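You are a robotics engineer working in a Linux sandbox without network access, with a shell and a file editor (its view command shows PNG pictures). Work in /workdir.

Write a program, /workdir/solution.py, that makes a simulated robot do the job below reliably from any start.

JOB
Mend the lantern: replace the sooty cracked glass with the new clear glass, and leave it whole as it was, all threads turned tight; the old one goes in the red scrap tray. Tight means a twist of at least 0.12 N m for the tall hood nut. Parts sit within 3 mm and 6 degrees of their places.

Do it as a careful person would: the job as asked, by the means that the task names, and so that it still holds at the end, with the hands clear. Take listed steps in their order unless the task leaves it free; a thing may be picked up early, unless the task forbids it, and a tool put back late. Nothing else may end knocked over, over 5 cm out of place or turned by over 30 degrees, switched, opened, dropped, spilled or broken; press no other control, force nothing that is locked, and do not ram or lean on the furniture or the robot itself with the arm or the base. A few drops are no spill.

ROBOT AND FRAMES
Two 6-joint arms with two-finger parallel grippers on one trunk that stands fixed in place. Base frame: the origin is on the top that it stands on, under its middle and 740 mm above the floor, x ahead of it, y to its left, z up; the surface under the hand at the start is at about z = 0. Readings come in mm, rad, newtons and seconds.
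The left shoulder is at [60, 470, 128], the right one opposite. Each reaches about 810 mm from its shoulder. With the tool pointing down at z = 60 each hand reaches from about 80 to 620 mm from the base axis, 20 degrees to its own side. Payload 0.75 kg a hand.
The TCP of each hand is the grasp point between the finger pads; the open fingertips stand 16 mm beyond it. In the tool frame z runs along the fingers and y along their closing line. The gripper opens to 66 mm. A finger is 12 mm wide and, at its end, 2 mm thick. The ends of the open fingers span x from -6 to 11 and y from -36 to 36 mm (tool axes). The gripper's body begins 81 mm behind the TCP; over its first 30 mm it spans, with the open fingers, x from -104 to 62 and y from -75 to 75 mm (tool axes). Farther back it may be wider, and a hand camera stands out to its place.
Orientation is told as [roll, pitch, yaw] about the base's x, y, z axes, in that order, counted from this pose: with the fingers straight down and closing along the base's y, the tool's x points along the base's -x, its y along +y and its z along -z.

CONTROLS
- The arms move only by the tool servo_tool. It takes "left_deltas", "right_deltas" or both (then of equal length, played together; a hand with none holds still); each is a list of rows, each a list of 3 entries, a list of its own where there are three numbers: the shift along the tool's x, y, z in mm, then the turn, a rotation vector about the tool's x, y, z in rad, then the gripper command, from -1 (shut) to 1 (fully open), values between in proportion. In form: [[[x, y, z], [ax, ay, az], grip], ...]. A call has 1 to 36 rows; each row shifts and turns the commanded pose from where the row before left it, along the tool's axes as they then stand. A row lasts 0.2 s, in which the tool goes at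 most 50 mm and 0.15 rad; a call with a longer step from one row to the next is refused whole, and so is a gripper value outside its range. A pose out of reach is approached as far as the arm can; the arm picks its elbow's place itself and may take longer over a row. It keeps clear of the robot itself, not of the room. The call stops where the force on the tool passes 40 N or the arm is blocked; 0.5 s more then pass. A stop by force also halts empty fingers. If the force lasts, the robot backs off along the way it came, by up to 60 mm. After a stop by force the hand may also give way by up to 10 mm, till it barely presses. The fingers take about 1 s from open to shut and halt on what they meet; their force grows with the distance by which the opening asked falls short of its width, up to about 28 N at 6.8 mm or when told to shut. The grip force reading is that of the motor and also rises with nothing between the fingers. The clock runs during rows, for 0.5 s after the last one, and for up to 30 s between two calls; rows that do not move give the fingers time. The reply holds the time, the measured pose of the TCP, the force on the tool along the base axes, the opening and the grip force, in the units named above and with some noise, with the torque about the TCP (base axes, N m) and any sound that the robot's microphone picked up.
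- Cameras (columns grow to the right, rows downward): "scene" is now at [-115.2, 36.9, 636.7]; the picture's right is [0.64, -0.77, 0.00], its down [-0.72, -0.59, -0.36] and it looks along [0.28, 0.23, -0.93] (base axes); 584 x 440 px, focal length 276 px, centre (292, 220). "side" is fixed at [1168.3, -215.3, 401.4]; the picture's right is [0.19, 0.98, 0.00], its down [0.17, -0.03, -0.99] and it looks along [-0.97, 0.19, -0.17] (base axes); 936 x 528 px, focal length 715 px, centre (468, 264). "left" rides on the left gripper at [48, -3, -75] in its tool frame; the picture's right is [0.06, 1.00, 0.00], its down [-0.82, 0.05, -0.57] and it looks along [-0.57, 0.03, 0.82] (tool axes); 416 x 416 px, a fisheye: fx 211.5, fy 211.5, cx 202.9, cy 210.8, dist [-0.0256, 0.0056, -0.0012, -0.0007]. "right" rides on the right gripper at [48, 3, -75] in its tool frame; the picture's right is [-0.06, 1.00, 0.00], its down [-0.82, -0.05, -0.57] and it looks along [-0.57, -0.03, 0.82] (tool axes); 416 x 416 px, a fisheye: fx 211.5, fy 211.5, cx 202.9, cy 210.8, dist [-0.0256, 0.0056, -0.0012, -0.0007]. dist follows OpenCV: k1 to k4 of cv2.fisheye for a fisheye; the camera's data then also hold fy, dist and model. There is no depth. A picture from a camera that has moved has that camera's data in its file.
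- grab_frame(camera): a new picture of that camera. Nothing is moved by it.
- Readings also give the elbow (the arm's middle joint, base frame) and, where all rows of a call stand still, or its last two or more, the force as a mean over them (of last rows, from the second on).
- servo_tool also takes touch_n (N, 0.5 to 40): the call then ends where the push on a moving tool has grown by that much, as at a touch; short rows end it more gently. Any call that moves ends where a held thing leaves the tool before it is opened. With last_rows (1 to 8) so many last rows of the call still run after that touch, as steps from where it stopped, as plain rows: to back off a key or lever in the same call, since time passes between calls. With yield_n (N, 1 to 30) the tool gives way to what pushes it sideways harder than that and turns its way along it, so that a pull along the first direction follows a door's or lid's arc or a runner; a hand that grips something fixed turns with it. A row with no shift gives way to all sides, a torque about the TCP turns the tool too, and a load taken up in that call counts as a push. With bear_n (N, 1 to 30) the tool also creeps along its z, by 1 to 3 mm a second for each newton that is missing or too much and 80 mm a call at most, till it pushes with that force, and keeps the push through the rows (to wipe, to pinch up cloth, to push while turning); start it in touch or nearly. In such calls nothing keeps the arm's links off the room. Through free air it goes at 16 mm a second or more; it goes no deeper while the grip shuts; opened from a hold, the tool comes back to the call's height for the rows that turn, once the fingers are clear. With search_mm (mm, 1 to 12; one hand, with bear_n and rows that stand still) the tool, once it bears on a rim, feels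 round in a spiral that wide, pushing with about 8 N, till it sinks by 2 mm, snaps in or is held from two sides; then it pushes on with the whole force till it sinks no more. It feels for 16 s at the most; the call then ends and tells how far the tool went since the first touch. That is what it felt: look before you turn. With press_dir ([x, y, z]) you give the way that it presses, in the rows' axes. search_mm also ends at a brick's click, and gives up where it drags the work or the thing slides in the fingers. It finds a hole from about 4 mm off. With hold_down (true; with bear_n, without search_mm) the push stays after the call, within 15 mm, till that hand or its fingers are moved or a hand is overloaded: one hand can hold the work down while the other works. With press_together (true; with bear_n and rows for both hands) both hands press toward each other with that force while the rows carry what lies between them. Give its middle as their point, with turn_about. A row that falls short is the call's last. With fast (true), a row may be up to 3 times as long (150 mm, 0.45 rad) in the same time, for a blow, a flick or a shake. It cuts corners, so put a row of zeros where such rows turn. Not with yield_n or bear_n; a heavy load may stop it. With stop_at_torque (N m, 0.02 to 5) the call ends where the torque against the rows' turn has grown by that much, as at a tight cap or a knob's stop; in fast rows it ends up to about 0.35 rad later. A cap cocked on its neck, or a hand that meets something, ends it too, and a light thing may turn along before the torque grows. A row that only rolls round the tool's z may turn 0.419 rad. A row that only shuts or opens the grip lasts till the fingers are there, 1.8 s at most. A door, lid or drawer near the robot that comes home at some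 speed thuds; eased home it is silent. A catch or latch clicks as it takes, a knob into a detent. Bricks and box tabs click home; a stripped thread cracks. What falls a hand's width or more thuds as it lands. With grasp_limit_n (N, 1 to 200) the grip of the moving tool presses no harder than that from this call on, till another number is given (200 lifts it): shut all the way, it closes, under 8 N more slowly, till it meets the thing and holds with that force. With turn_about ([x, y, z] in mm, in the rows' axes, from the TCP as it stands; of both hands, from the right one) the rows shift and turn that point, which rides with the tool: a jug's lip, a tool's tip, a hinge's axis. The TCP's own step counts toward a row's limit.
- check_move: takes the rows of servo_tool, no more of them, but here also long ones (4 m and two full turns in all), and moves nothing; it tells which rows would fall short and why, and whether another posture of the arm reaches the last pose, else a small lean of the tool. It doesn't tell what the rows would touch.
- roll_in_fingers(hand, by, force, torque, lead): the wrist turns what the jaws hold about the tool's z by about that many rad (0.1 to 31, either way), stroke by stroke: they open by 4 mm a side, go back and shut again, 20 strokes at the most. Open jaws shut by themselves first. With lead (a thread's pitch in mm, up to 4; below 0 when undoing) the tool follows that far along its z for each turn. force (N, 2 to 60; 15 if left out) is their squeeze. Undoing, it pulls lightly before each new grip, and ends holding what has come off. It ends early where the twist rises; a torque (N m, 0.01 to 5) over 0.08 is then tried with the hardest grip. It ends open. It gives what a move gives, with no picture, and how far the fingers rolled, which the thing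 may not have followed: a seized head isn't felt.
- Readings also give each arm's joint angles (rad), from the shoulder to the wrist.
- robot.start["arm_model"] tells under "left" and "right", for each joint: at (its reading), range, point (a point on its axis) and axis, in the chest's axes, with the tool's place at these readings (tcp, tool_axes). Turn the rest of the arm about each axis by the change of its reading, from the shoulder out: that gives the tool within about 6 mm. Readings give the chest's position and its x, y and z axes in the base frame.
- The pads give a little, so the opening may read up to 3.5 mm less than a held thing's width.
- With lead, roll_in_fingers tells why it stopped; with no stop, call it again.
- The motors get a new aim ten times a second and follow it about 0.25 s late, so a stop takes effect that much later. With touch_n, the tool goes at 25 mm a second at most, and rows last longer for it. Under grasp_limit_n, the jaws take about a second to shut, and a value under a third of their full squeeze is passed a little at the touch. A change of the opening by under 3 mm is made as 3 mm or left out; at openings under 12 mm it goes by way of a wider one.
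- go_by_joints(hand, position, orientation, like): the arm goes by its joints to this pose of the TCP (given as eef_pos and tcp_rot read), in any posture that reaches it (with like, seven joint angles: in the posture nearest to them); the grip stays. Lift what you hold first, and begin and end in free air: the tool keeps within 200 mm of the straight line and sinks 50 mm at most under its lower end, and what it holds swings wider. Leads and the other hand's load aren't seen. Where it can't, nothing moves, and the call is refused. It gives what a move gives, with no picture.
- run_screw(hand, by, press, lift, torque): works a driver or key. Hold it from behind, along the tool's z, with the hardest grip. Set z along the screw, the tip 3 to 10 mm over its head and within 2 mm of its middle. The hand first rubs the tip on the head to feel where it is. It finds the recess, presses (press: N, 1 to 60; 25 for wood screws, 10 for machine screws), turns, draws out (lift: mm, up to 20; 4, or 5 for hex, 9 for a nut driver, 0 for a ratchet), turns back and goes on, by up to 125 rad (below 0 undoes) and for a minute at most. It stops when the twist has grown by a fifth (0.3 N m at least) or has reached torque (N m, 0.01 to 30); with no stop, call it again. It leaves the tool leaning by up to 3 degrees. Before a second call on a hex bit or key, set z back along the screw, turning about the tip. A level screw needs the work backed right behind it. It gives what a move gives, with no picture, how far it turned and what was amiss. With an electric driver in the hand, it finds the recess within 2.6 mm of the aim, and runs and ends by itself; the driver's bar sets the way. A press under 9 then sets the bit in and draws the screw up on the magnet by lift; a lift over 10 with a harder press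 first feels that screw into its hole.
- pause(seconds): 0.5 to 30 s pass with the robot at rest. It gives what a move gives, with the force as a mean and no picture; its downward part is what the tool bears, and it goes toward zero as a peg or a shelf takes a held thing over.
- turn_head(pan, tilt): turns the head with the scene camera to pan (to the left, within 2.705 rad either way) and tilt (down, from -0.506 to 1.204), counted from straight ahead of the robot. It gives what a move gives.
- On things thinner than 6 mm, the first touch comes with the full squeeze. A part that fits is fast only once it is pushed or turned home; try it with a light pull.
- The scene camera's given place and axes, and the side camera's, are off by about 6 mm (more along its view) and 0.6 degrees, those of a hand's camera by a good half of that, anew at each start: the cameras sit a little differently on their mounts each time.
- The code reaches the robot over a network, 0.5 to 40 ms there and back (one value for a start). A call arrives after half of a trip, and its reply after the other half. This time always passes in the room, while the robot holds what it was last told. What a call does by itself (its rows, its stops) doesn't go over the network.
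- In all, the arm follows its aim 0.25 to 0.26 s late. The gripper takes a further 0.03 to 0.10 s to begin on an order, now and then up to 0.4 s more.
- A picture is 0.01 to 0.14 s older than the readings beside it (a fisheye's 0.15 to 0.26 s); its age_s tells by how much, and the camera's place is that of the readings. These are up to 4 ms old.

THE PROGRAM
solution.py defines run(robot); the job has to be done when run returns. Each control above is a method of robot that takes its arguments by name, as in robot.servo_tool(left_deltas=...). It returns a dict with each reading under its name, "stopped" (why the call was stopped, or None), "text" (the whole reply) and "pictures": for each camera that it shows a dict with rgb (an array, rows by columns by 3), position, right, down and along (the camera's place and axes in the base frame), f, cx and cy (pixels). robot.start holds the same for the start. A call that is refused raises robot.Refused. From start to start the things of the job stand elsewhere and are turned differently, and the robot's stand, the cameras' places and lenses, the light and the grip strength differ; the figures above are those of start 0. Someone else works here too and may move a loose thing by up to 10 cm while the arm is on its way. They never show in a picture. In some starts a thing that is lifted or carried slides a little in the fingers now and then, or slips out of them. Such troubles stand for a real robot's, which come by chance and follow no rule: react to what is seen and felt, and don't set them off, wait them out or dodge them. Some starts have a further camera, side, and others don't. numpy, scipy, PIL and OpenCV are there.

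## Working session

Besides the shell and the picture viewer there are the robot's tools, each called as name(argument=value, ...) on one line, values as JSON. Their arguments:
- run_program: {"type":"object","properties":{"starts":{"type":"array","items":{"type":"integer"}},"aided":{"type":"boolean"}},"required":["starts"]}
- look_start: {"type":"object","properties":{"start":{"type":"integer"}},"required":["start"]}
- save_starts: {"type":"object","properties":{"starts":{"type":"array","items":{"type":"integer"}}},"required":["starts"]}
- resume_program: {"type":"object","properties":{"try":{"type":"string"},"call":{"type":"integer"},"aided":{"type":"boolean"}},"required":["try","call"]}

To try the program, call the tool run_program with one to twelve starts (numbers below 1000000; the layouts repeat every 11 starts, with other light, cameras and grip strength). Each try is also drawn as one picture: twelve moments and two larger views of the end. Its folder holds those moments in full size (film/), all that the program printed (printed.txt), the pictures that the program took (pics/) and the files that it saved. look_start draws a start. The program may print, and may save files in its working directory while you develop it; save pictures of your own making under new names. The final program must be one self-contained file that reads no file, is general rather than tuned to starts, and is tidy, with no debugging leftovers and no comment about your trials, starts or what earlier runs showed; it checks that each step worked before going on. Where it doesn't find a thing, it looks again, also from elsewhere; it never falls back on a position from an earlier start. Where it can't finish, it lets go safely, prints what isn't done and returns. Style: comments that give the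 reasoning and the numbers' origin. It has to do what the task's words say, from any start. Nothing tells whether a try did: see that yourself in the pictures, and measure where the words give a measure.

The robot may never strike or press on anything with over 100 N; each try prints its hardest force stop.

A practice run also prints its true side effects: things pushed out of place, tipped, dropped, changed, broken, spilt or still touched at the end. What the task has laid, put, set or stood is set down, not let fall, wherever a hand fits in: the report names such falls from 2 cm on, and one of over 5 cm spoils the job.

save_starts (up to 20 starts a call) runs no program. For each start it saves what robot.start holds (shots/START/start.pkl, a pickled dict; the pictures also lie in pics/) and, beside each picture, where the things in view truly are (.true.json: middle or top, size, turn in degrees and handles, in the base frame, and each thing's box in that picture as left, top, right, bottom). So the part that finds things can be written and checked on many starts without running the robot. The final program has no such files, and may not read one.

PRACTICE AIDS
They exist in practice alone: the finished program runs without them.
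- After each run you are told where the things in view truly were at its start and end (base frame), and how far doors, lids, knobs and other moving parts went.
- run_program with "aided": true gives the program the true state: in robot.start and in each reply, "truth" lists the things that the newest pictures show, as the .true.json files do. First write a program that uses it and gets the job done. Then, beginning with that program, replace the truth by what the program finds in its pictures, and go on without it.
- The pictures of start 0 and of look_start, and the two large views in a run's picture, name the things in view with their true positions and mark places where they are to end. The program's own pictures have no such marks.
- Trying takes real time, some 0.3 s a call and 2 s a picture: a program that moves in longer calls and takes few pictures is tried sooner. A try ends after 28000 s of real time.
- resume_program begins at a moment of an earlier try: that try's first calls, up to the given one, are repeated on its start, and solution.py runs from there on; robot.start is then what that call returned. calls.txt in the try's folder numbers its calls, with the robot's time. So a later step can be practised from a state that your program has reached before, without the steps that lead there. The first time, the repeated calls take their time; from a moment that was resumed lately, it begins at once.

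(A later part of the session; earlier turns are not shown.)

View /workdir/dev/m.png

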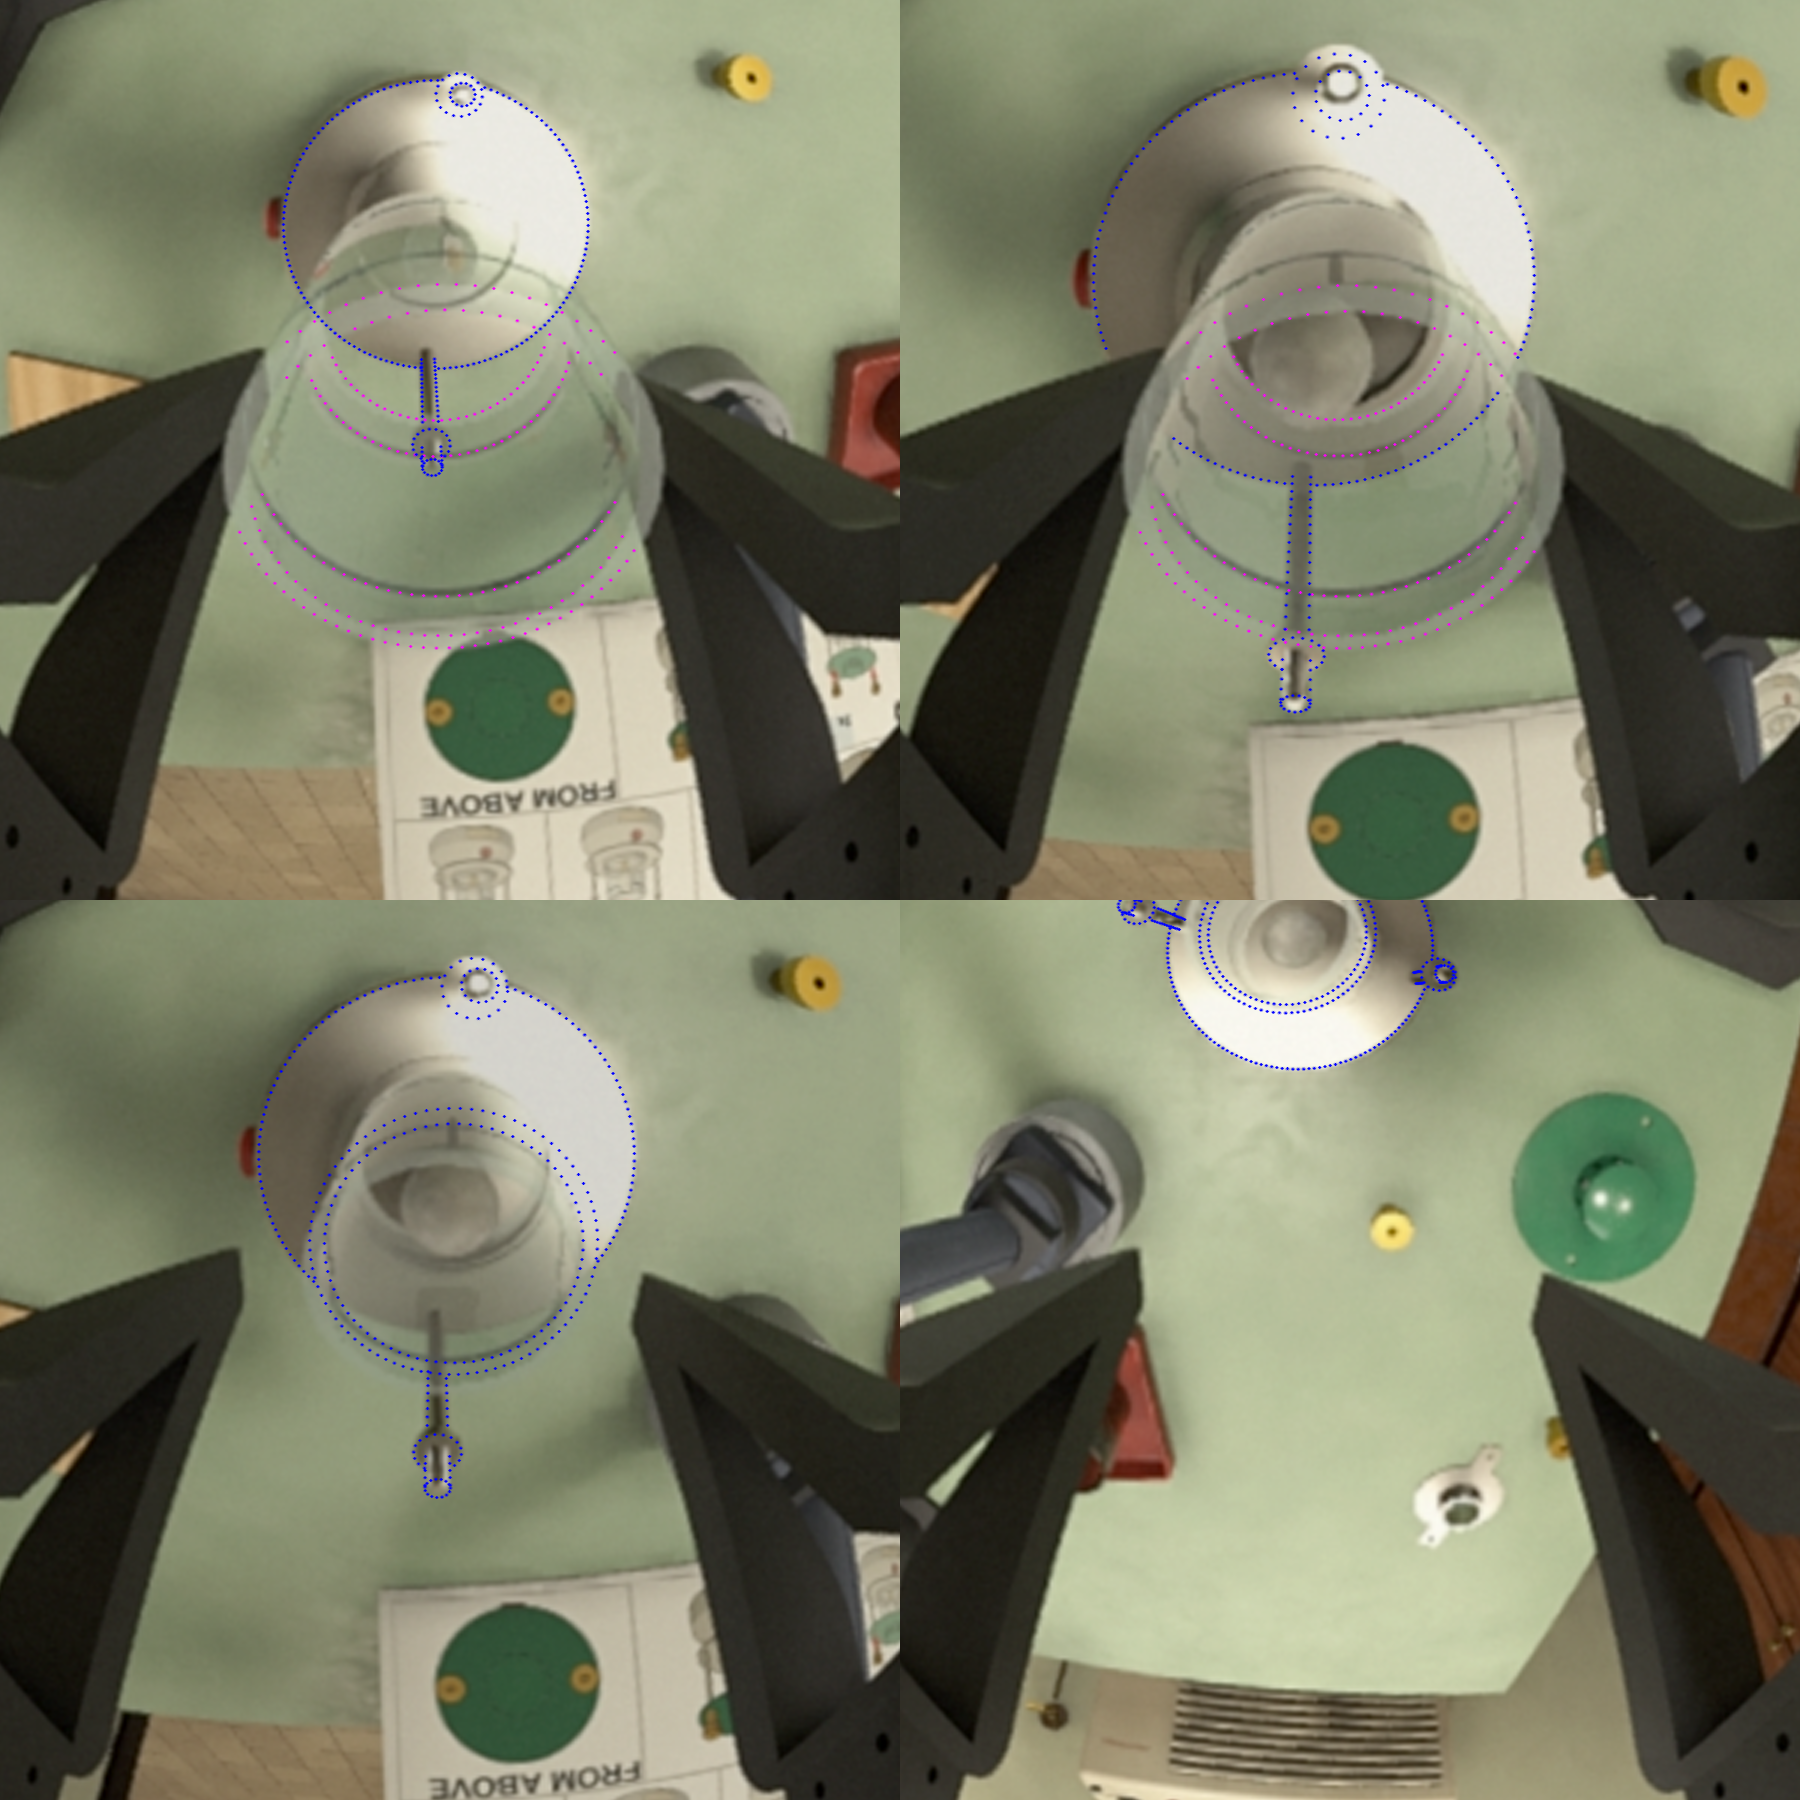

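```bash
cd /workdir; wc -l src/*.py; cat src/10_geometry.py src/20_vision.py
```

```text
   171 src/10_geometry.py
   335 src/20_vision.py
   129 src/30_parts.py
    12 src/35_fingers.py
   313 src/40_arm.py
   187 src/50_room.py
   862 src/60_job.py
  2009 total
import collections
import contextlib
import copy
import functools
import itertools

import cv2
import numpy as np
from scipy.ndimage import gaussian_filter1d
from scipy.optimize import least_squares
from scipy.spatial.transform import Rotation

# ----------------------------------------------------------------------------------------------
# Geometry.  Lengths are in mm, angles in rad; a pose is a 4 x 4 matrix.
# ----------------------------------------------------------------------------------------------

UP = np.array([0.0, 0.0, 1.0])
FINGERS_DOWN = np.diag([-1.0, 1.0, -1.0])       # the tool's axes at roll = pitch = yaw = 0


class Trouble(Exception):
    """A step that could not be done; the text says which."""


class Slip(Exception):
    """What the hand held has left its fingers."""


def rot_x(a):
    c, s = np.cos(a), np.sin(a)
    return np.array([[1.0, 0, 0], [0, c, -s], [0, s, c]])


def rot_y(a):
    c, s = np.cos(a), np.sin(a)
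    return np.array([[c, 0, s], [0, 1.0, 0], [-s, 0, c]])


def rot_z(a):
    c, s = np.cos(a), np.sin(a)
    return np.array([[c, -s, 0], [s, c, 0], [0, 0, 1.0]])


def rot_exp(vector):
    return cv2.Rodrigues(np.array(vector, float))[0]


def rot_log(R):
    return Rotation.from_matrix(R).as_rotvec()


def pose(p=(0, 0, 0), R=np.eye(3)):
    T = np.eye(4)
    T[:3, :3], T[:3, 3] = R, p
    return T


def inv(T):
    return pose(-T[:3, :3].T @ T[:3, 3], T[:3, :3].T)


def apply(T, points):
    return np.asarray(points, float) @ T[:3, :3].T + T[:3, 3]


def nudge(v):
    """The pose made of a shift v[:3] and a rotation vector v[3:]."""
    return pose(v[:3], rot_exp(v[3:6]))


def twist(T):
    """The inverse of nudge."""
    return np.r_[T[:3, 3], rot_log(T[:3, :3])]


def moved(T, shift):
    """T shifted along the base axes."""
    return pose(T[:3, 3] + shift, T[:3, :3])


def upright(xy, z=0.0, yaw=0.0):
    return pose([xy[0], xy[1], z], rot_z(yaw))


def pointing_down(p, yaw, lean=0.0):
    """A tool pose; lean swings the fingertips forward, the way that the hand camera looks."""
    return pose(p, rot_z(yaw) @ rot_y(-lean) @ FINGERS_DOWN)


def yaw_of(T):
    return np.arctan2(T[1, 0], T[0, 0])


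def tilt_of(T):
    return np.arccos(min(abs(T[2, 2]), 1.0))


def stands(T):
    """Whether a thing is the right way up, if perhaps leaning."""
    return T[2, 2] > 0.85


def bearing(v):
    return np.arctan2(v[1], v[0])


def heading(a):
    return np.array([np.cos(a), np.sin(a)])


def wrap(a, period=2 * np.pi):
    return (a + period / 2) % period - period / 2


def norm(v):
    return np.linalg.norm(v, axis=-1)


def ramp(x, none, full):
    """0 at none, 1 at full."""
    return np.clip((x - none) / (full - none), 0, 1)


def straight(A, B, step=25.0, turn=0.1):
    """Poses from A (left out) to B on a straight line."""
    shift, spin = B[:3, 3] - A[:3, 3], rot_log(A[:3, :3].T @ B[:3, :3])
    n = int(max(1, np.ceil(norm(shift) / step), np.ceil(norm(spin) / turn)))
    return [pose(A[:3, 3] + shift * i / n, A[:3, :3] @ rot_exp(spin * i / n)) for i in range(1, n + 1)]


class Linkage:
    """One arm's six joints.  The lengths are those between the points of robot.start["arm_model"]."""
    UPPER = np.array([60.0, 0.0, 300.0])
    FOREARM, HAND = 300.0, 199.8
    # The joints' ranges less room for their reading errors; the elbow also stays bent a little,
    # since a stretched arm cannot correct its reach.
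    LOW = np.array([-2.9, -1.7, 0.42, -1.2, 0.35, -2.92])
    HIGH = np.array([2.9, 1.17, 2.9, 1.2, 2.15, 2.92])

    def __init__(self, side):
        self.sign = 1 if side == "right" else -1        # the left arm counts its rolls the other way
        self.shoulder = np.array([60.0, -470.0 * self.sign, 128.0])

    def chain(self, q):
        """Elbow, wrist and tool pose at the joint angles q."""
        s = self.sign
        upper = rot_z(s * q[0]) @ rot_y(q[1])
        fore = upper @ rot_y(q[2])
        tool = fore @ rot_z(s * q[3]) @ rot_y(q[4]) @ rot_z(s * q[5])
        elbow = self.shoulder + upper @ self.UPPER
        wrist = elbow + fore[:, 2] * self.FOREARM
        return elbow, wrist, pose(wrist + tool[:, 2] * self.HAND, tool)

    def forward(self, q):
        return self.chain(q)[2]

    def inverse(self, T):
        """The joint angles with the elbow up; beyond its reach the arm is stretched toward T."""
        w = T[:3, 3] - self.HAND * T[:3, 2] - self.shoulder
        a, b, crank = norm(self.UPPER), self.FOREARM, np.arctan2(self.UPPER[0], self.UPPER[2])
        bend = np.arccos(np.clip((w @ w - a * a - b * b) / (2 * a * b), -1, 1))
        lift = np.arctan2(norm(w[:2]), w[2]) - np.arctan2(b * np.sin(bend), a + b * np.cos(bend))
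        M = (rot_z(bearing(w)) @ rot_y(lift + bend)).T @ T[:3, :3]
        s = self.sign
        return np.array([s * bearing(w), lift - crank, bend + crank, s * np.arctan2(M[1, 2], M[0, 2]),
                         np.arccos(np.clip(M[2, 2], -1, 1)), s * np.arctan2(M[2, 1], -M[2, 0])])

    def allows(self, q):
        return bool(np.all(q > self.LOW) and np.all(q < self.HIGH))


# ----------------------------------------------------------------------------------------------
# Pictures, and the fitting of known shapes to their edges.
# ----------------------------------------------------------------------------------------------

class Picture:
    """A camera's picture with its lens model; self.pose is the camera's pose in the base frame."""

    def __init__(self, data):
        self.rgb = np.asarray(data["rgb"], np.float32)
        u, _, v = np.linalg.svd(np.column_stack([data["right"], data["down"], data["along"]]))
        self.pose = pose(data["position"], u @ v)
        self.f, self.dist = data["f"], data.get("dist")
        self.centre = np.array([data["cx"], data["cy"]]) - 0.5      # pixel middles at whole numbers
        rows, cols = self.rgb.shape[:2]
        self.clear = np.zeros((rows, cols), np.float32)             # 1 where the room is in view
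        self.clear[3:-3, 3:-3] = 1
        if self.dist is not None:                                   # the fisheye's image circle
            self.clear[norm(np.dstack(np.meshgrid(np.arange(cols), np.arange(rows))) - self.centre) > 210] = 0

    def project(self, P):
        """Pixels of points given in the camera's frame."""
        if self.dist is None:
            return P[..., :2] / np.maximum(P[..., 2:], 1e-3) * self.f + self.centre
        r = np.maximum(norm(P[..., :2]), 1e-9)
        angle = np.arctan2(r, P[..., 2])
        a2, k = np.minimum(angle * angle, 1.7), self.dist
        angle = angle * (1 + a2 * (k[0] + a2 * (k[1] + a2 * (k[2] + a2 * k[3]))))
        return P[..., :2] * (self.f * angle / r)[..., None] + self.centre

    def pixels(self, P):
        """Pixels of points given in the base frame."""
        return self.project(apply(inv(self.pose), P))

    def sample(self, uv, image=None, how=cv2.INTER_LINEAR):
        image = self.rgb if image is None else image
        flat = np.clip(uv, -50, 2000).astype(np.float32).reshape(-1, 2)
        spare = -len(flat) % 512                                    # remap wants a 2-D map of modest size
        grid = np.vstack([flat, np.zeros((spare, 2), np.float32)]).reshape(-1, 512, 2)
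        out = cv2.remap(image, grid, None, how).reshape((-1,) + image.shape[2:])
        return out[:len(flat)].reshape(uv.shape[:-1] + image.shape[2:])

    def sees(self, uv):
        return self.sample(uv, self.clear) > 0.99

    def cover(self, P, margin=3):
        """Leave out the polygon P (camera frame) from all that is looked at."""
        outline = np.round(np.clip(self.project(P), -2000, 2000)).astype(np.int32)
        cv2.fillPoly(self.clear, [outline], 0)
        cv2.polylines(self.clear, [outline], True, 0, 2 * margin)

    def cover_shape(self, shape, T):
        """Leave out all that a shape hides when it is at T (camera frame)."""
        for x, r, low, high in shape.solids:
            rims = apply(T, [(*(r * heading(a) + [x, 0]), z) for z in (low, high) for a in np.arange(0, 6.28, 0.13)])
            self.cover(rims[cv2.convexHull(self.project(rims).astype(np.float32), returnPoints=False)[:, 0]], 2)

    def tints(self):
        """Per pixel the logs of red over green, of blue over green, and of green, less the table's.

        The pale green table fills most of any view, so this takes out colour cast and exposure.
        """
        red, green, blue = np.log(cv2.GaussianBlur(self.rgb, (0, 0), 0.7) + 8).transpose(2, 0, 1)
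        tints = np.dstack([red - green, blue - green, green])
        pale = (red < green - 0.02) & (red > green - 0.3) & (blue < green - 0.03) & (green > 4.2) & (self.clear > 0)
        return tints - np.median(tints[pale], axis=0) if pale.any() else tints

    def hues(self):
        """The same picture without its light and shade, which leaves just the edges between colours."""
        picture = copy.copy(self)
        picture.rgb = self.rgb - self.rgb[..., 1:2]
        vars(picture).pop("slopes", None)
        return picture

    def slopes(self):
        """The colours' change per pixel to the right and downward, and how much darker a pixel is than its neighbours."""
        soft = cv2.GaussianBlur(self.rgb, (0, 0), 0.9)
        du, dv = (cv2.Sobel(soft, cv2.CV_32F, *d, scale=1 / 8) for d in ((1, 0), (0, 1)))
        return du, dv, 2 * cv2.Laplacian(soft.mean(2), cv2.CV_32F)

    def share(self, colour, P):
        """How well points (base frame) match a colour, from 0 to 1, and whether they are in view."""
        uv = self.pixels(P)
        return colour(*np.moveaxis(self.sample(uv, self.tints), -1, 0)), self.sees(uv)

    def edges(self, P, tangent, dark, reach):
        """Search across a curve (camera frame) for the nearest clear edge, or dark line, within reach pixels.

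        Gives the edge's pixels, the normals, and the step in colour per pixel (0 for none found).
        """
        uv = self.project(P)
        along = self.project(P + 0.1 * tangent) - uv
        along /= np.maximum(norm(along), 1e-9)[:, None]
        normal = along[:, ::-1] * [1, -1]
        s = np.arange(-reach - 3, reach + 3.01, 0.5)
        across = uv[:, None] + s[:, None] * normal[:, None]
        profile = sum(self.sample(across + k * along[:, None], how=cv2.INTER_CUBIC) for k in (-0.8, 0, 0.8)) / 3
        g = 2 * norm(gaussian_filter1d(profile, 1.2, axis=1, order=1))
        g[dark] = np.maximum(12 * gaussian_filter1d(profile[dark].mean(2), 1.6, axis=1, order=2, truncate=6), 0)
        inner = g[:, 1:-1]
        peak = (inner >= g[:, :-2]) & (inner > g[:, 2:]) & (np.abs(s[1:-1]) <= reach)
        score = peak * np.sqrt(inner) * np.exp(-0.5 * (s[1:-1] / (0.7 * reach)) ** 2)
        i, row = score.argmax(1) + 1, np.arange(len(P))
        before, top, after = g[row, i - 1], g[row, i], g[row, i + 1]
        found = (score.max(1) > 0) & (top > 4)                      # the grain stays under 4 levels a pixel
        offset = found * (s[i] + 0.25 * (before - after) / np.minimum(before - 2 * top + after, -1e-6))
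        return uv + offset[:, None] * normal, normal, found * top


Curve = collections.namedtuple("Curve", "points tangents dark centred")


class Shape:
    """The edges of a thing in its own frame, and the cylinders along its z that can hide them."""

    def __init__(self, *parts):
        self.curves, self.inner, self.walls, self.solids, self.boxes = [], [], [], [], []
        for part in parts:
            self.curves += part.curves
            self.walls += part.walls
            self.solids += part.solids

    def ring(self, r, z, x=0.0, arc=(0, 2 * np.pi), dark=False, bore=0.0):
        """An edge, or a thin dark line.  With a bore it lies inside a tube, and shows through its open top."""
        n = int(np.clip(r * 3, 14, 150) * (arc[1] - arc[0]) / (2 * np.pi)) + 1
        a = arc[0] + (np.arange(n) + 0.5) * (arc[1] - arc[0]) / n
        curve = Curve(np.column_stack([x + r * np.cos(a), r * np.sin(a), np.full(n, float(z))]),
                      np.column_stack([-np.sin(a), np.cos(a), 0 * a]), np.full(n, dark), x == 0)
        if bore:
            self.inner.append((curve, bore))
        else:
            self.curves.append(curve)
        return self

    def edge(self, a, b, n):
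        along = np.subtract(b, a) / norm(np.subtract(b, a))
        self.curves.append(Curve(np.linspace(a, b, n), np.tile(along, (n, 1)), np.zeros(n, bool), False))
        return self

    def box(self, length, width, height, flare=0.0):
        """A plain box under the origin, narrower by flare at its foot.  Only its outline against the table counts."""
        self.boxes.append((np.array([length, width]) / 2, height, flare))
        return self

    def solid(self, r, low, high, x=0.0):
        self.solids.append((x, r, low, high))
        return self

    def post(self, r, low, high, x=0.0):
        """A solid whose side shows an outline, which depends on where it is seen from."""
        self.walls.append((x, r, low, high))
        return self.solid(r, low, high, x)

    def at(self, x, z):
        """A copy that stands elsewhere in the plane y = 0."""
        other = Shape()
        other.curves = [c._replace(points=c.points + [x, 0, z], centred=c.centred and x == 0) for c in self.curves]
        other.walls, other.solids = ([(u + x, r, low + z, high + z) for u, r, low, high in cylinders]
                                     for cylinders in (self.walls, self.solids))
        return other

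    def rings(self):
        """Just the rings round the axis, which look alike however it is turned."""
        part = Shape()
        part.curves, part.solids = [c for c in self.curves if c.centred], self.solids
        return part

    def hides(self, P, eye):
        sight = eye - P
        rise = np.where(np.abs(sight[:, 2]) < 1e-9, 1e-9, sight[:, 2])
        hidden = np.zeros(len(P), bool)
        for x, r, low, high in self.solids:                     # each taken 0.15 small, so as not to hide its own rim
            a, b = (low + 0.15 - P[:, 2]) / rise, (high - 0.15 - P[:, 2]) / rise
            first, last = np.maximum(np.minimum(a, b), 0), np.minimum(np.maximum(a, b), 1)
            off = P[:, :2] - [x, 0]
            t = np.clip(-(off * sight[:, :2]).sum(1) / np.maximum(norm(sight[:, :2]) ** 2, 1e-9), first, last)
            hidden |= (last > first) & (norm(off + t[:, None] * sight[:, :2]) < r - 0.15)
        return hidden

    def in_sight(self, T):
        """What a camera sees of the edges with the shape at T in its frame, as one Curve with flags for each point."""
        eye, outline = inv(T)[:3, 3], Shape(self)
        for x, r, low, high in self.walls:
            to_eye = eye[:2] - [x, 0]
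            if norm(to_eye) > max(1.3 * r, 0.15 * abs(eye[2] - high)):      # seen end on, a side has no outline
                for side in (-1, 1):
                    px, py = [x, 0] + r * heading(bearing(to_eye) + side * np.arccos(r / norm(to_eye)))
                    outline.edge((px, py, low + 1), (px, py, high - 1), int((high - low) / 4) + 2)
        for (half, height, flare), axis, side in itertools.product(self.boxes, (0, 1), (-1, 1)):
            foot = (side * eye[axis] - half[axis]) * height > flare * eye[2]        # that wall's outside is in view
            ends = np.full((2, 3), -height * foot)
            ends[:, axis] = side * (half[axis] - flare * foot)
            ends[:, 1 - axis] = (half[1 - axis] - 14) * np.array([-1, 1])           # short of its rounded corners
            outline.edge(*ends, 40)
        keep = [~self.hides(np.concatenate([c.points for c in outline.curves]), eye)]
        for curve, bore in self.inner:
            P = curve.points
            at_top = P[:, :2] + (eye[:2] - P[:, :2]) * P[:, 2:] / np.minimum(P[:, 2:] - eye[2], -1e-9)
            outline.curves.append(curve)
            keep.append((eye[2] > 0) & (norm(at_top) < bore - 1.5))
        columns = zip(*[c._replace(centred=np.full(len(c.points), c.centred)) for c in outline.curves])
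        return Curve(*[np.concatenate(column)[np.concatenate(keep)] for column in columns])


def disc(radius, step):
    g = np.arange(-np.ceil(radius / step), np.ceil(radius / step) + 1) * step
    points = np.dstack(np.meshgrid(g, g)).reshape(-1, 2)
    return points[norm(points) <= radius + step / 2]


def offsets(sideways=0.0, step=1.0, heights=(0.0,), turns=(0.0,), tilts=0.0):
    """Poses to try round a guess: a disc of shifts, at each of some heights, turns and tilts."""
    spins = [rot_exp([*tilt, 0]) @ rot_z(turn) for tilt in disc(tilts, 0.03) for turn in turns]
    shifts = np.array([(x, y, z) for x, y in disc(sideways, step) for z in heights])
    trials = np.tile(np.eye(4), (len(spins), len(shifts), 1, 1))
    trials[..., :3, :3], trials[..., :3, 3] = np.array(spins)[:, None], shifts
    return trials.reshape(-1, 4, 4)


def search(picture, shape, guess, trials, count=3):
    """Of the poses guess @ trial (camera frame), the few distinct ones whose outline meets most edges."""
    curve = shape.in_sight(guess)
    if len(curve.points) < 6 or not len(trials):
        return [guess]
    P, tangent, dark, _ = (column[::max(1, len(column) // 70)] for column in curve)
    poses = guess @ trials

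    def pixels(points):
        return picture.project(points @ poses[:, :3, :3].transpose(0, 2, 1) + poses[:, None, :3, 3])

    uv = pixels(P)
    along = pixels(P + 0.1 * tangent) - uv
    along /= np.maximum(norm(along), 1e-9)[..., None]
    du, dv, hollow = (picture.sample(uv, image) for image in picture.slopes)
    across = norm(du * along[..., 1:] - dv * along[..., :1]) - norm(du * along[..., :1] + dv * along[..., 1:])
    across = np.where(dark, hollow, across)
    seen = picture.sees(uv)
    # Capped, so that a whole faint outline beats a few glaring edges.
    score = (seen * across / (np.abs(across) + 4)).sum(1) / np.maximum(seen.sum(1), 0.6 * uv.shape[1])
    best = []
    while len(best) < count and score.max() > -2:
        best.append(poses[score.argmax()])
        score[norm(uv - uv[score.argmax()]).mean(1) < 3] = -2
    return best


class Fit:
    """A shape's pose in the camera's frame, found by pulling its outline onto the picture's edges.

    spread tells how far the first guess may be off: shift along and turn about the shape's own axes.  Afterwards
      support   is the share of the visible outline that lies on an edge, and contrast the same with faint edges
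                counting less; keyed is the support of just those edges that tell how the shape is turned;
      seen      is the number of points in the picture, and shown their share of all that face the camera;
      info      is the inverse covariance that the picture alone gives to the pose.
    """
    EDGE_NOISE = 0.25       # px, scatter of single edge points about a true outline

    def __init__(self, picture, shape, guess, spread, reaches=(5, 3, 2, 1.5)):
        self.pose, prior = guess, np.diag(1 / np.square(spread))
        self.info = np.zeros((6, 6))
        for reach in reaches:
            curve = shape.in_sight(self.pose)
            keep = picture.sees(picture.project(apply(self.pose, curve.points))) if len(curve.points) else curve.dark
            P, tangent, dark, centred = (column[keep] for column in curve)
            self.seen, self.shown = len(P), len(P) / max(len(keep), 1)
            if self.seen < 6:
                self.support = self.contrast = self.keyed = 0.0
                return
            uv, normal, step = picture.edges(apply(self.pose, P), tangent @ self.pose[:3, :3].T, dark, reach)

            def misses(T):
                return ((picture.project(apply(T, P)) - uv) * normal).sum(1)

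            noise = max(self.EDGE_NOISE, reach / 6)
            for scale in noise * np.array([4, 2, 1.4, 1, 1]):       # from lenient to strict with outliers
                miss = misses(self.pose)
                J = np.column_stack([(misses(self.pose @ nudge(d)) - miss) / 1e-4 for d in np.eye(6) * 1e-4])
                weight = np.minimum(step / 16, 1) ** 2 / (1 + (miss / scale) ** 2) / noise ** 2
                self.info = J.T @ (J * weight[:, None])
                pull = J.T @ (weight * miss) + prior @ twist(inv(guess) @ self.pose)
                self.pose = self.pose @ nudge(-np.linalg.solve(self.info + prior, pull))
        met = (step > 0) & (np.abs(misses(self.pose)) < 0.6)
        self.support, self.contrast = met.mean(), np.mean(met * np.minimum(step / 30, 1))
        self.keyed = met[~centred].sum() / max((~centred).sum(), 12)

    @property
    def merit(self):
        """For choosing among fits: the few keyed edges count extra, and a handful of points lie on edges by chance."""
        return (self.support + self.keyed / 2) * min(self.seen / 30, 1)


def locate(picture, shape, guess, spread, trials, reaches=(4, 2.5, 1.5)):
    """The best fit from several offsets (base axes) to a guess (base frame); its place is its pose in the base frame."""
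    picture = picture.hues if shape.boxes else picture
    axes = pose(R=guess[:3, :3])
    starts = search(picture, shape, inv(picture.pose) @ guess, inv(axes) @ trials @ axes)
    fit = best_of(Fit(picture, shape, T, spread, reaches) for T in starts)
    fit.place = picture.pose @ fit.pose
    return fit


def best_of(fits):
    return max(fits, key=lambda fit: fit.merit)


class Pattern:
    """Points of an upright thing that show a colour, and points round it that do not."""

    def __init__(self, colour, inside, outside):
        self.colour, self.points = colour, np.vstack([inside, outside])
        self.weights = np.r_[np.full(len(inside), 1 / len(inside)), np.full(len(outside), -1 / len(outside))]

    def find(self, pictures, middle, half, step, turns=(0.0,), heights=(0.0,)):
        """Its best place within half of middle (x, y, z): the score, up to 1, and the pose."""
        rim, n = int(norm(self.points[:, :2]).max() / step) + 2, 2 * int(half / step) + 1
        g = (np.arange(n + 2 * rim) - rim - n // 2) * step
        xy = np.dstack(np.meshgrid(middle[0] + g, middle[1] + g, indexing="ij"))
        places = xy[rim:-rim, rim:-rim]
        allowed = norm(places - middle[:2]) <= half
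        best = (-1.0, pose(middle))
        for z in middle[2] + np.array(heights):
            plans = {}
            for level in np.unique(self.points[:, 2]):
                views = [p.share(self.colour, np.dstack([xy, np.full(xy.shape[:2], z + level)])) for p in pictures]
                plans[level] = sum(seen * (match - 0.5) for match, seen in views) / np.maximum(
                    sum(seen for _, seen in views), 1)
            for turn in turns:
                cells = np.round((self.points @ rot_z(turn).T)[:, :2] / step).astype(int) + rim
                score = allowed * sum(w * plans[level][i:i + n, j:j + n]
                                      for (i, j), level, w in zip(cells, self.points[:, 2], self.weights))
                if score.max() > best[0]:
                    best = score.max(), upright(places.reshape(-1, 2)[score.argmax()], z, turn)
        return best
```

```bash
cd /workdir; cat src/30_parts.py src/35_fingers.py
```

```text
# ----------------------------------------------------------------------------------------------
# The things of the job.  Each has its origin in the middle of its top.  The sizes were measured
# on pictures of the calibrated hand camera, the colours as Picture.tints gives them.
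# ----------------------------------------------------------------------------------------------

def table_green(red, blue, light):
    return ramp(np.hypot(red, blue), 0.09, 0.05) * ramp(light, -1.0, -0.7)


def enamel_green(red, blue, light):
    return ramp(red, -0.15, -0.35)


def brass_yellow(red, blue, light):
    return ramp(blue, -0.25, -0.45) * ramp(red, 0.05, 0.15) * ramp(red + blue, 0.15, 0.0)


def tray_red(red, blue, light):
    return ramp(red, 0.35, 0.5) * ramp(red + blue, 0.3, 0.5) * ramp(light, -1.4, -1.0)


def board_orange(red, blue, light):
    return ramp(red, 0.12, 0.2) * ramp(red, 0.6, 0.5) * ramp(blue, 0.03, -0.05) * ramp(light, -0.9, -0.6)


def paper_white(red, blue, light):
    return ramp(np.minimum(red, blue), 0.02, 0.06) * ramp(red, 0.3, 0.2) * ramp(light, -0.6, -0.3)


def circles(radii, z, n=24):
    return np.array([(*(r * heading(2 * np.pi * i / n)), z) for r in radii for i in range(n)])


def frames(length, width, insets, z):
    """Points along a rectangle's sides, at each inset from them."""
    return np.array([(*(np.array(p) * s * [length / 2 - d, width / 2 - d]), z) for d in insets for s in (-1, 1)
                     for t in np.linspace(-0.8, 0.8, 6) for p in ((t, 1), (1, t))])


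class Kind:
    """What is known beforehand about one kind of thing."""

    def __init__(self, height, radius, shape=None, pattern=None, period=0.0, seat=None, grip=None):
        self.height, self.radius, self.shape, self.pattern = height, radius, shape, pattern
        self.period = period        # the turn after which it looks the same; 0 for a round thing
        self.seat = seat            # the height of its top over the table when it is on the lantern
        if grip:
            # Its width between the pads, the opening to come down with, the TCP's height over its top, and
            # the squeeze in N.
            self.width, self.opening, self.grip_z, self.squeeze = grip

    def span(self, T):
        """The heights of its lowest and of its highest point at the pose T."""
        slant = np.sqrt(max(1 - T[2, 2] ** 2, 0))
        z = [apply(T, (x, 0, end))[2] + s * r * slant for x, r, *ends in self.shape.solids for end in ends for s in (-1, 1)]
        return min(z), max(z)


STUD_X, STUD_R, HOLE_R = 52.0, 2.9, 3.3


def tank_shape():
    """The deck, the mantle, and the two rods, each with a shoulder for the collar and a threaded stud above it."""
    shape = Shape().ring(58.0, -83.5).solid(58.0, -86.0, -83.5).solid(12.0, -83.5, -24.0)
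    for x in (-STUD_X, STUD_X):
        shape.post(2.6, -80.0, -16.0, x).ring(5.8, -13.3, x).solid(5.8, -16.0, -13.3, x)
        shape.post(STUD_R, -13.0, -0.8, x).ring(STUD_R, -0.8, x)
    return shape


def glass_shape():
    """A tube's rim."""
    return Shape().ring(29.0, 0.0).ring(26.0, 0.0).solid(29.0, -70.0, 0.0)


def clear_glass_shape():
    """The clear glass's rim is faint.  Inside, its foot and the dark seams of its two rim bands tell how it leans."""
    shape = glass_shape().ring(26.0, -70.0, bore=26.0)
    return shape.ring(29.0, -12.0, dark=True, bore=26.0).ring(29.0, -58.0, dark=True, bore=26.0)


def collar_shape():
    """A tube on a disc with two ears."""
    shape = Shape().ring(15.8, 0.0).ring(19.0, 0.0).solid(19.0, -16.0, 0.0).solid(37.0, -19.0, -16.0)
    for s in (-1, 1):
        shape.ring(37.0, -16.3, arc=s * np.pi / 2 + np.array([-1.28, 1.28])).ring(HOLE_R, -16.0, s * STUD_X)
        shape.edge((s * 61.0, -5.0, -16.3), (s * 61.0, 5.0, -16.3), 6)
        for y in (-9.0, 9.0):
            shape.edge((s * 38.0, y, -16.3), (s * 57.0, y, -16.3), 12)
        for x in (38.0, 45.0, 52.0):
            shape.solid(9.0, -19.0, -16.0, s * x)
    return shape


def hood_shape():
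    """A flat brim with two holes, and a dome."""
    shape = Shape().ring(64.0, -26.6).solid(64.0, -29.0, -26.6).solid(25.0, -26.6, -7.0).solid(16.0, -7.0, -2.0)
    return shape.ring(HOLE_R, -26.6, -STUD_X).ring(HOLE_R, -26.6, STUD_X)


def nut_shape():
    """A knurled head with a bore, on a thinner shank."""
    head = Shape().ring(11.0, 0.0).ring(2.7, 0.0).post(11.0, -12.0, 0.0).ring(11.0, -12.0)
    return head.post(6.5, -30.0, -12.0).ring(6.5, -30.0).ring(2.7, -30.0)


def leaflet_points(across, heights):
    """Points of the leaflet's sheet, which leans back by 31 degrees; across is a list of y."""
    return np.array([(0.6 * z, y, z) for z in heights for y in across])


TANK = Kind(149.0, 66.0, tank_shape(), period=np.pi)
GLASS = Kind(70.0, 29.0, glass_shape(), seat=136.0, grip=(58.0, 66.0, -8.0, 10))
COLLAR = Kind(19.0, 62.0, collar_shape(), period=np.pi, seat=155.0, grip=(37.6, 52.0, 2.5, 12))
HOOD = Kind(29.0, 64.0, hood_shape(), Pattern(enamel_green, circles((44, 52, 60), -26.6), circles((68, 75), -26.6)),
            np.pi, seat=168.0, grip=(49.7, 66.0, -6.0, 15))
NUT = Kind(30.0, 11.0, nut_shape(), Pattern(brass_yellow, circles((5, 8.5), 0.0, 12), circles((18,), 0.0, 12)),
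           seat=172.0, grip=(21.0, 32.0, 3.0, 10))
TRAY = Kind(25.0, 85.0, Shape().box(131.0, 111.0, 25.0, 4.0),
            Pattern(tray_red, frames(130, 110, (6, 16, 35), 0.0), frames(130, 110, (-8, -16), 0.0)), np.pi)
# The board's sides are too dark to show a colour, so its outline is that of its top.
BOARD = Kind(8.0, 78.0, Shape().box(110.0, 110.0, 0.0),
             Pattern(board_orange, frames(110, 110, (4, 12, 30), 0.0), frames(110, 110, (-5, -12), 0.0)), np.pi / 2)
LEAFLET = Pattern(paper_white, leaflet_points(np.linspace(-200, 200, 9), (15, 75, 135, 195, 255)),
                  np.vstack([leaflet_points((-230, 230), (15, 75, 135, 195, 255)),
                             leaflet_points(np.linspace(-200, 200, 5), (-15, 290))]))


def finger_edges(width):
    shape = Shape()
    for s in (-1, 1):
        for a, b, n in FINGER_EDGES:
            shape.edge(*[(x, s * (y + width / 2), z) for x, y, z in (a, b)], n)
    return shape

FINGER_EDGES = (((6.32, 0.0, 15.46), (1.16, 0.0, 15.3), 6), ((8.99, 3.2, 12.34), (16.43, 19.63, -24.95), 24),
                ((-2.34, 0.24, 12.18), (-21.8, 5.69, -40.51), 30))
FINGER_OUTLINE = np.array([(-1.2, 0, 15.4), (8.4, 0, 15.6), (8.4, 1.9, 15.4), (18, 23, -33), (22, 60, -33), (22, 110, -70),
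                           (-20, 60, -75), (-26, 4, -75), (-26, 6.8, -52)])
```

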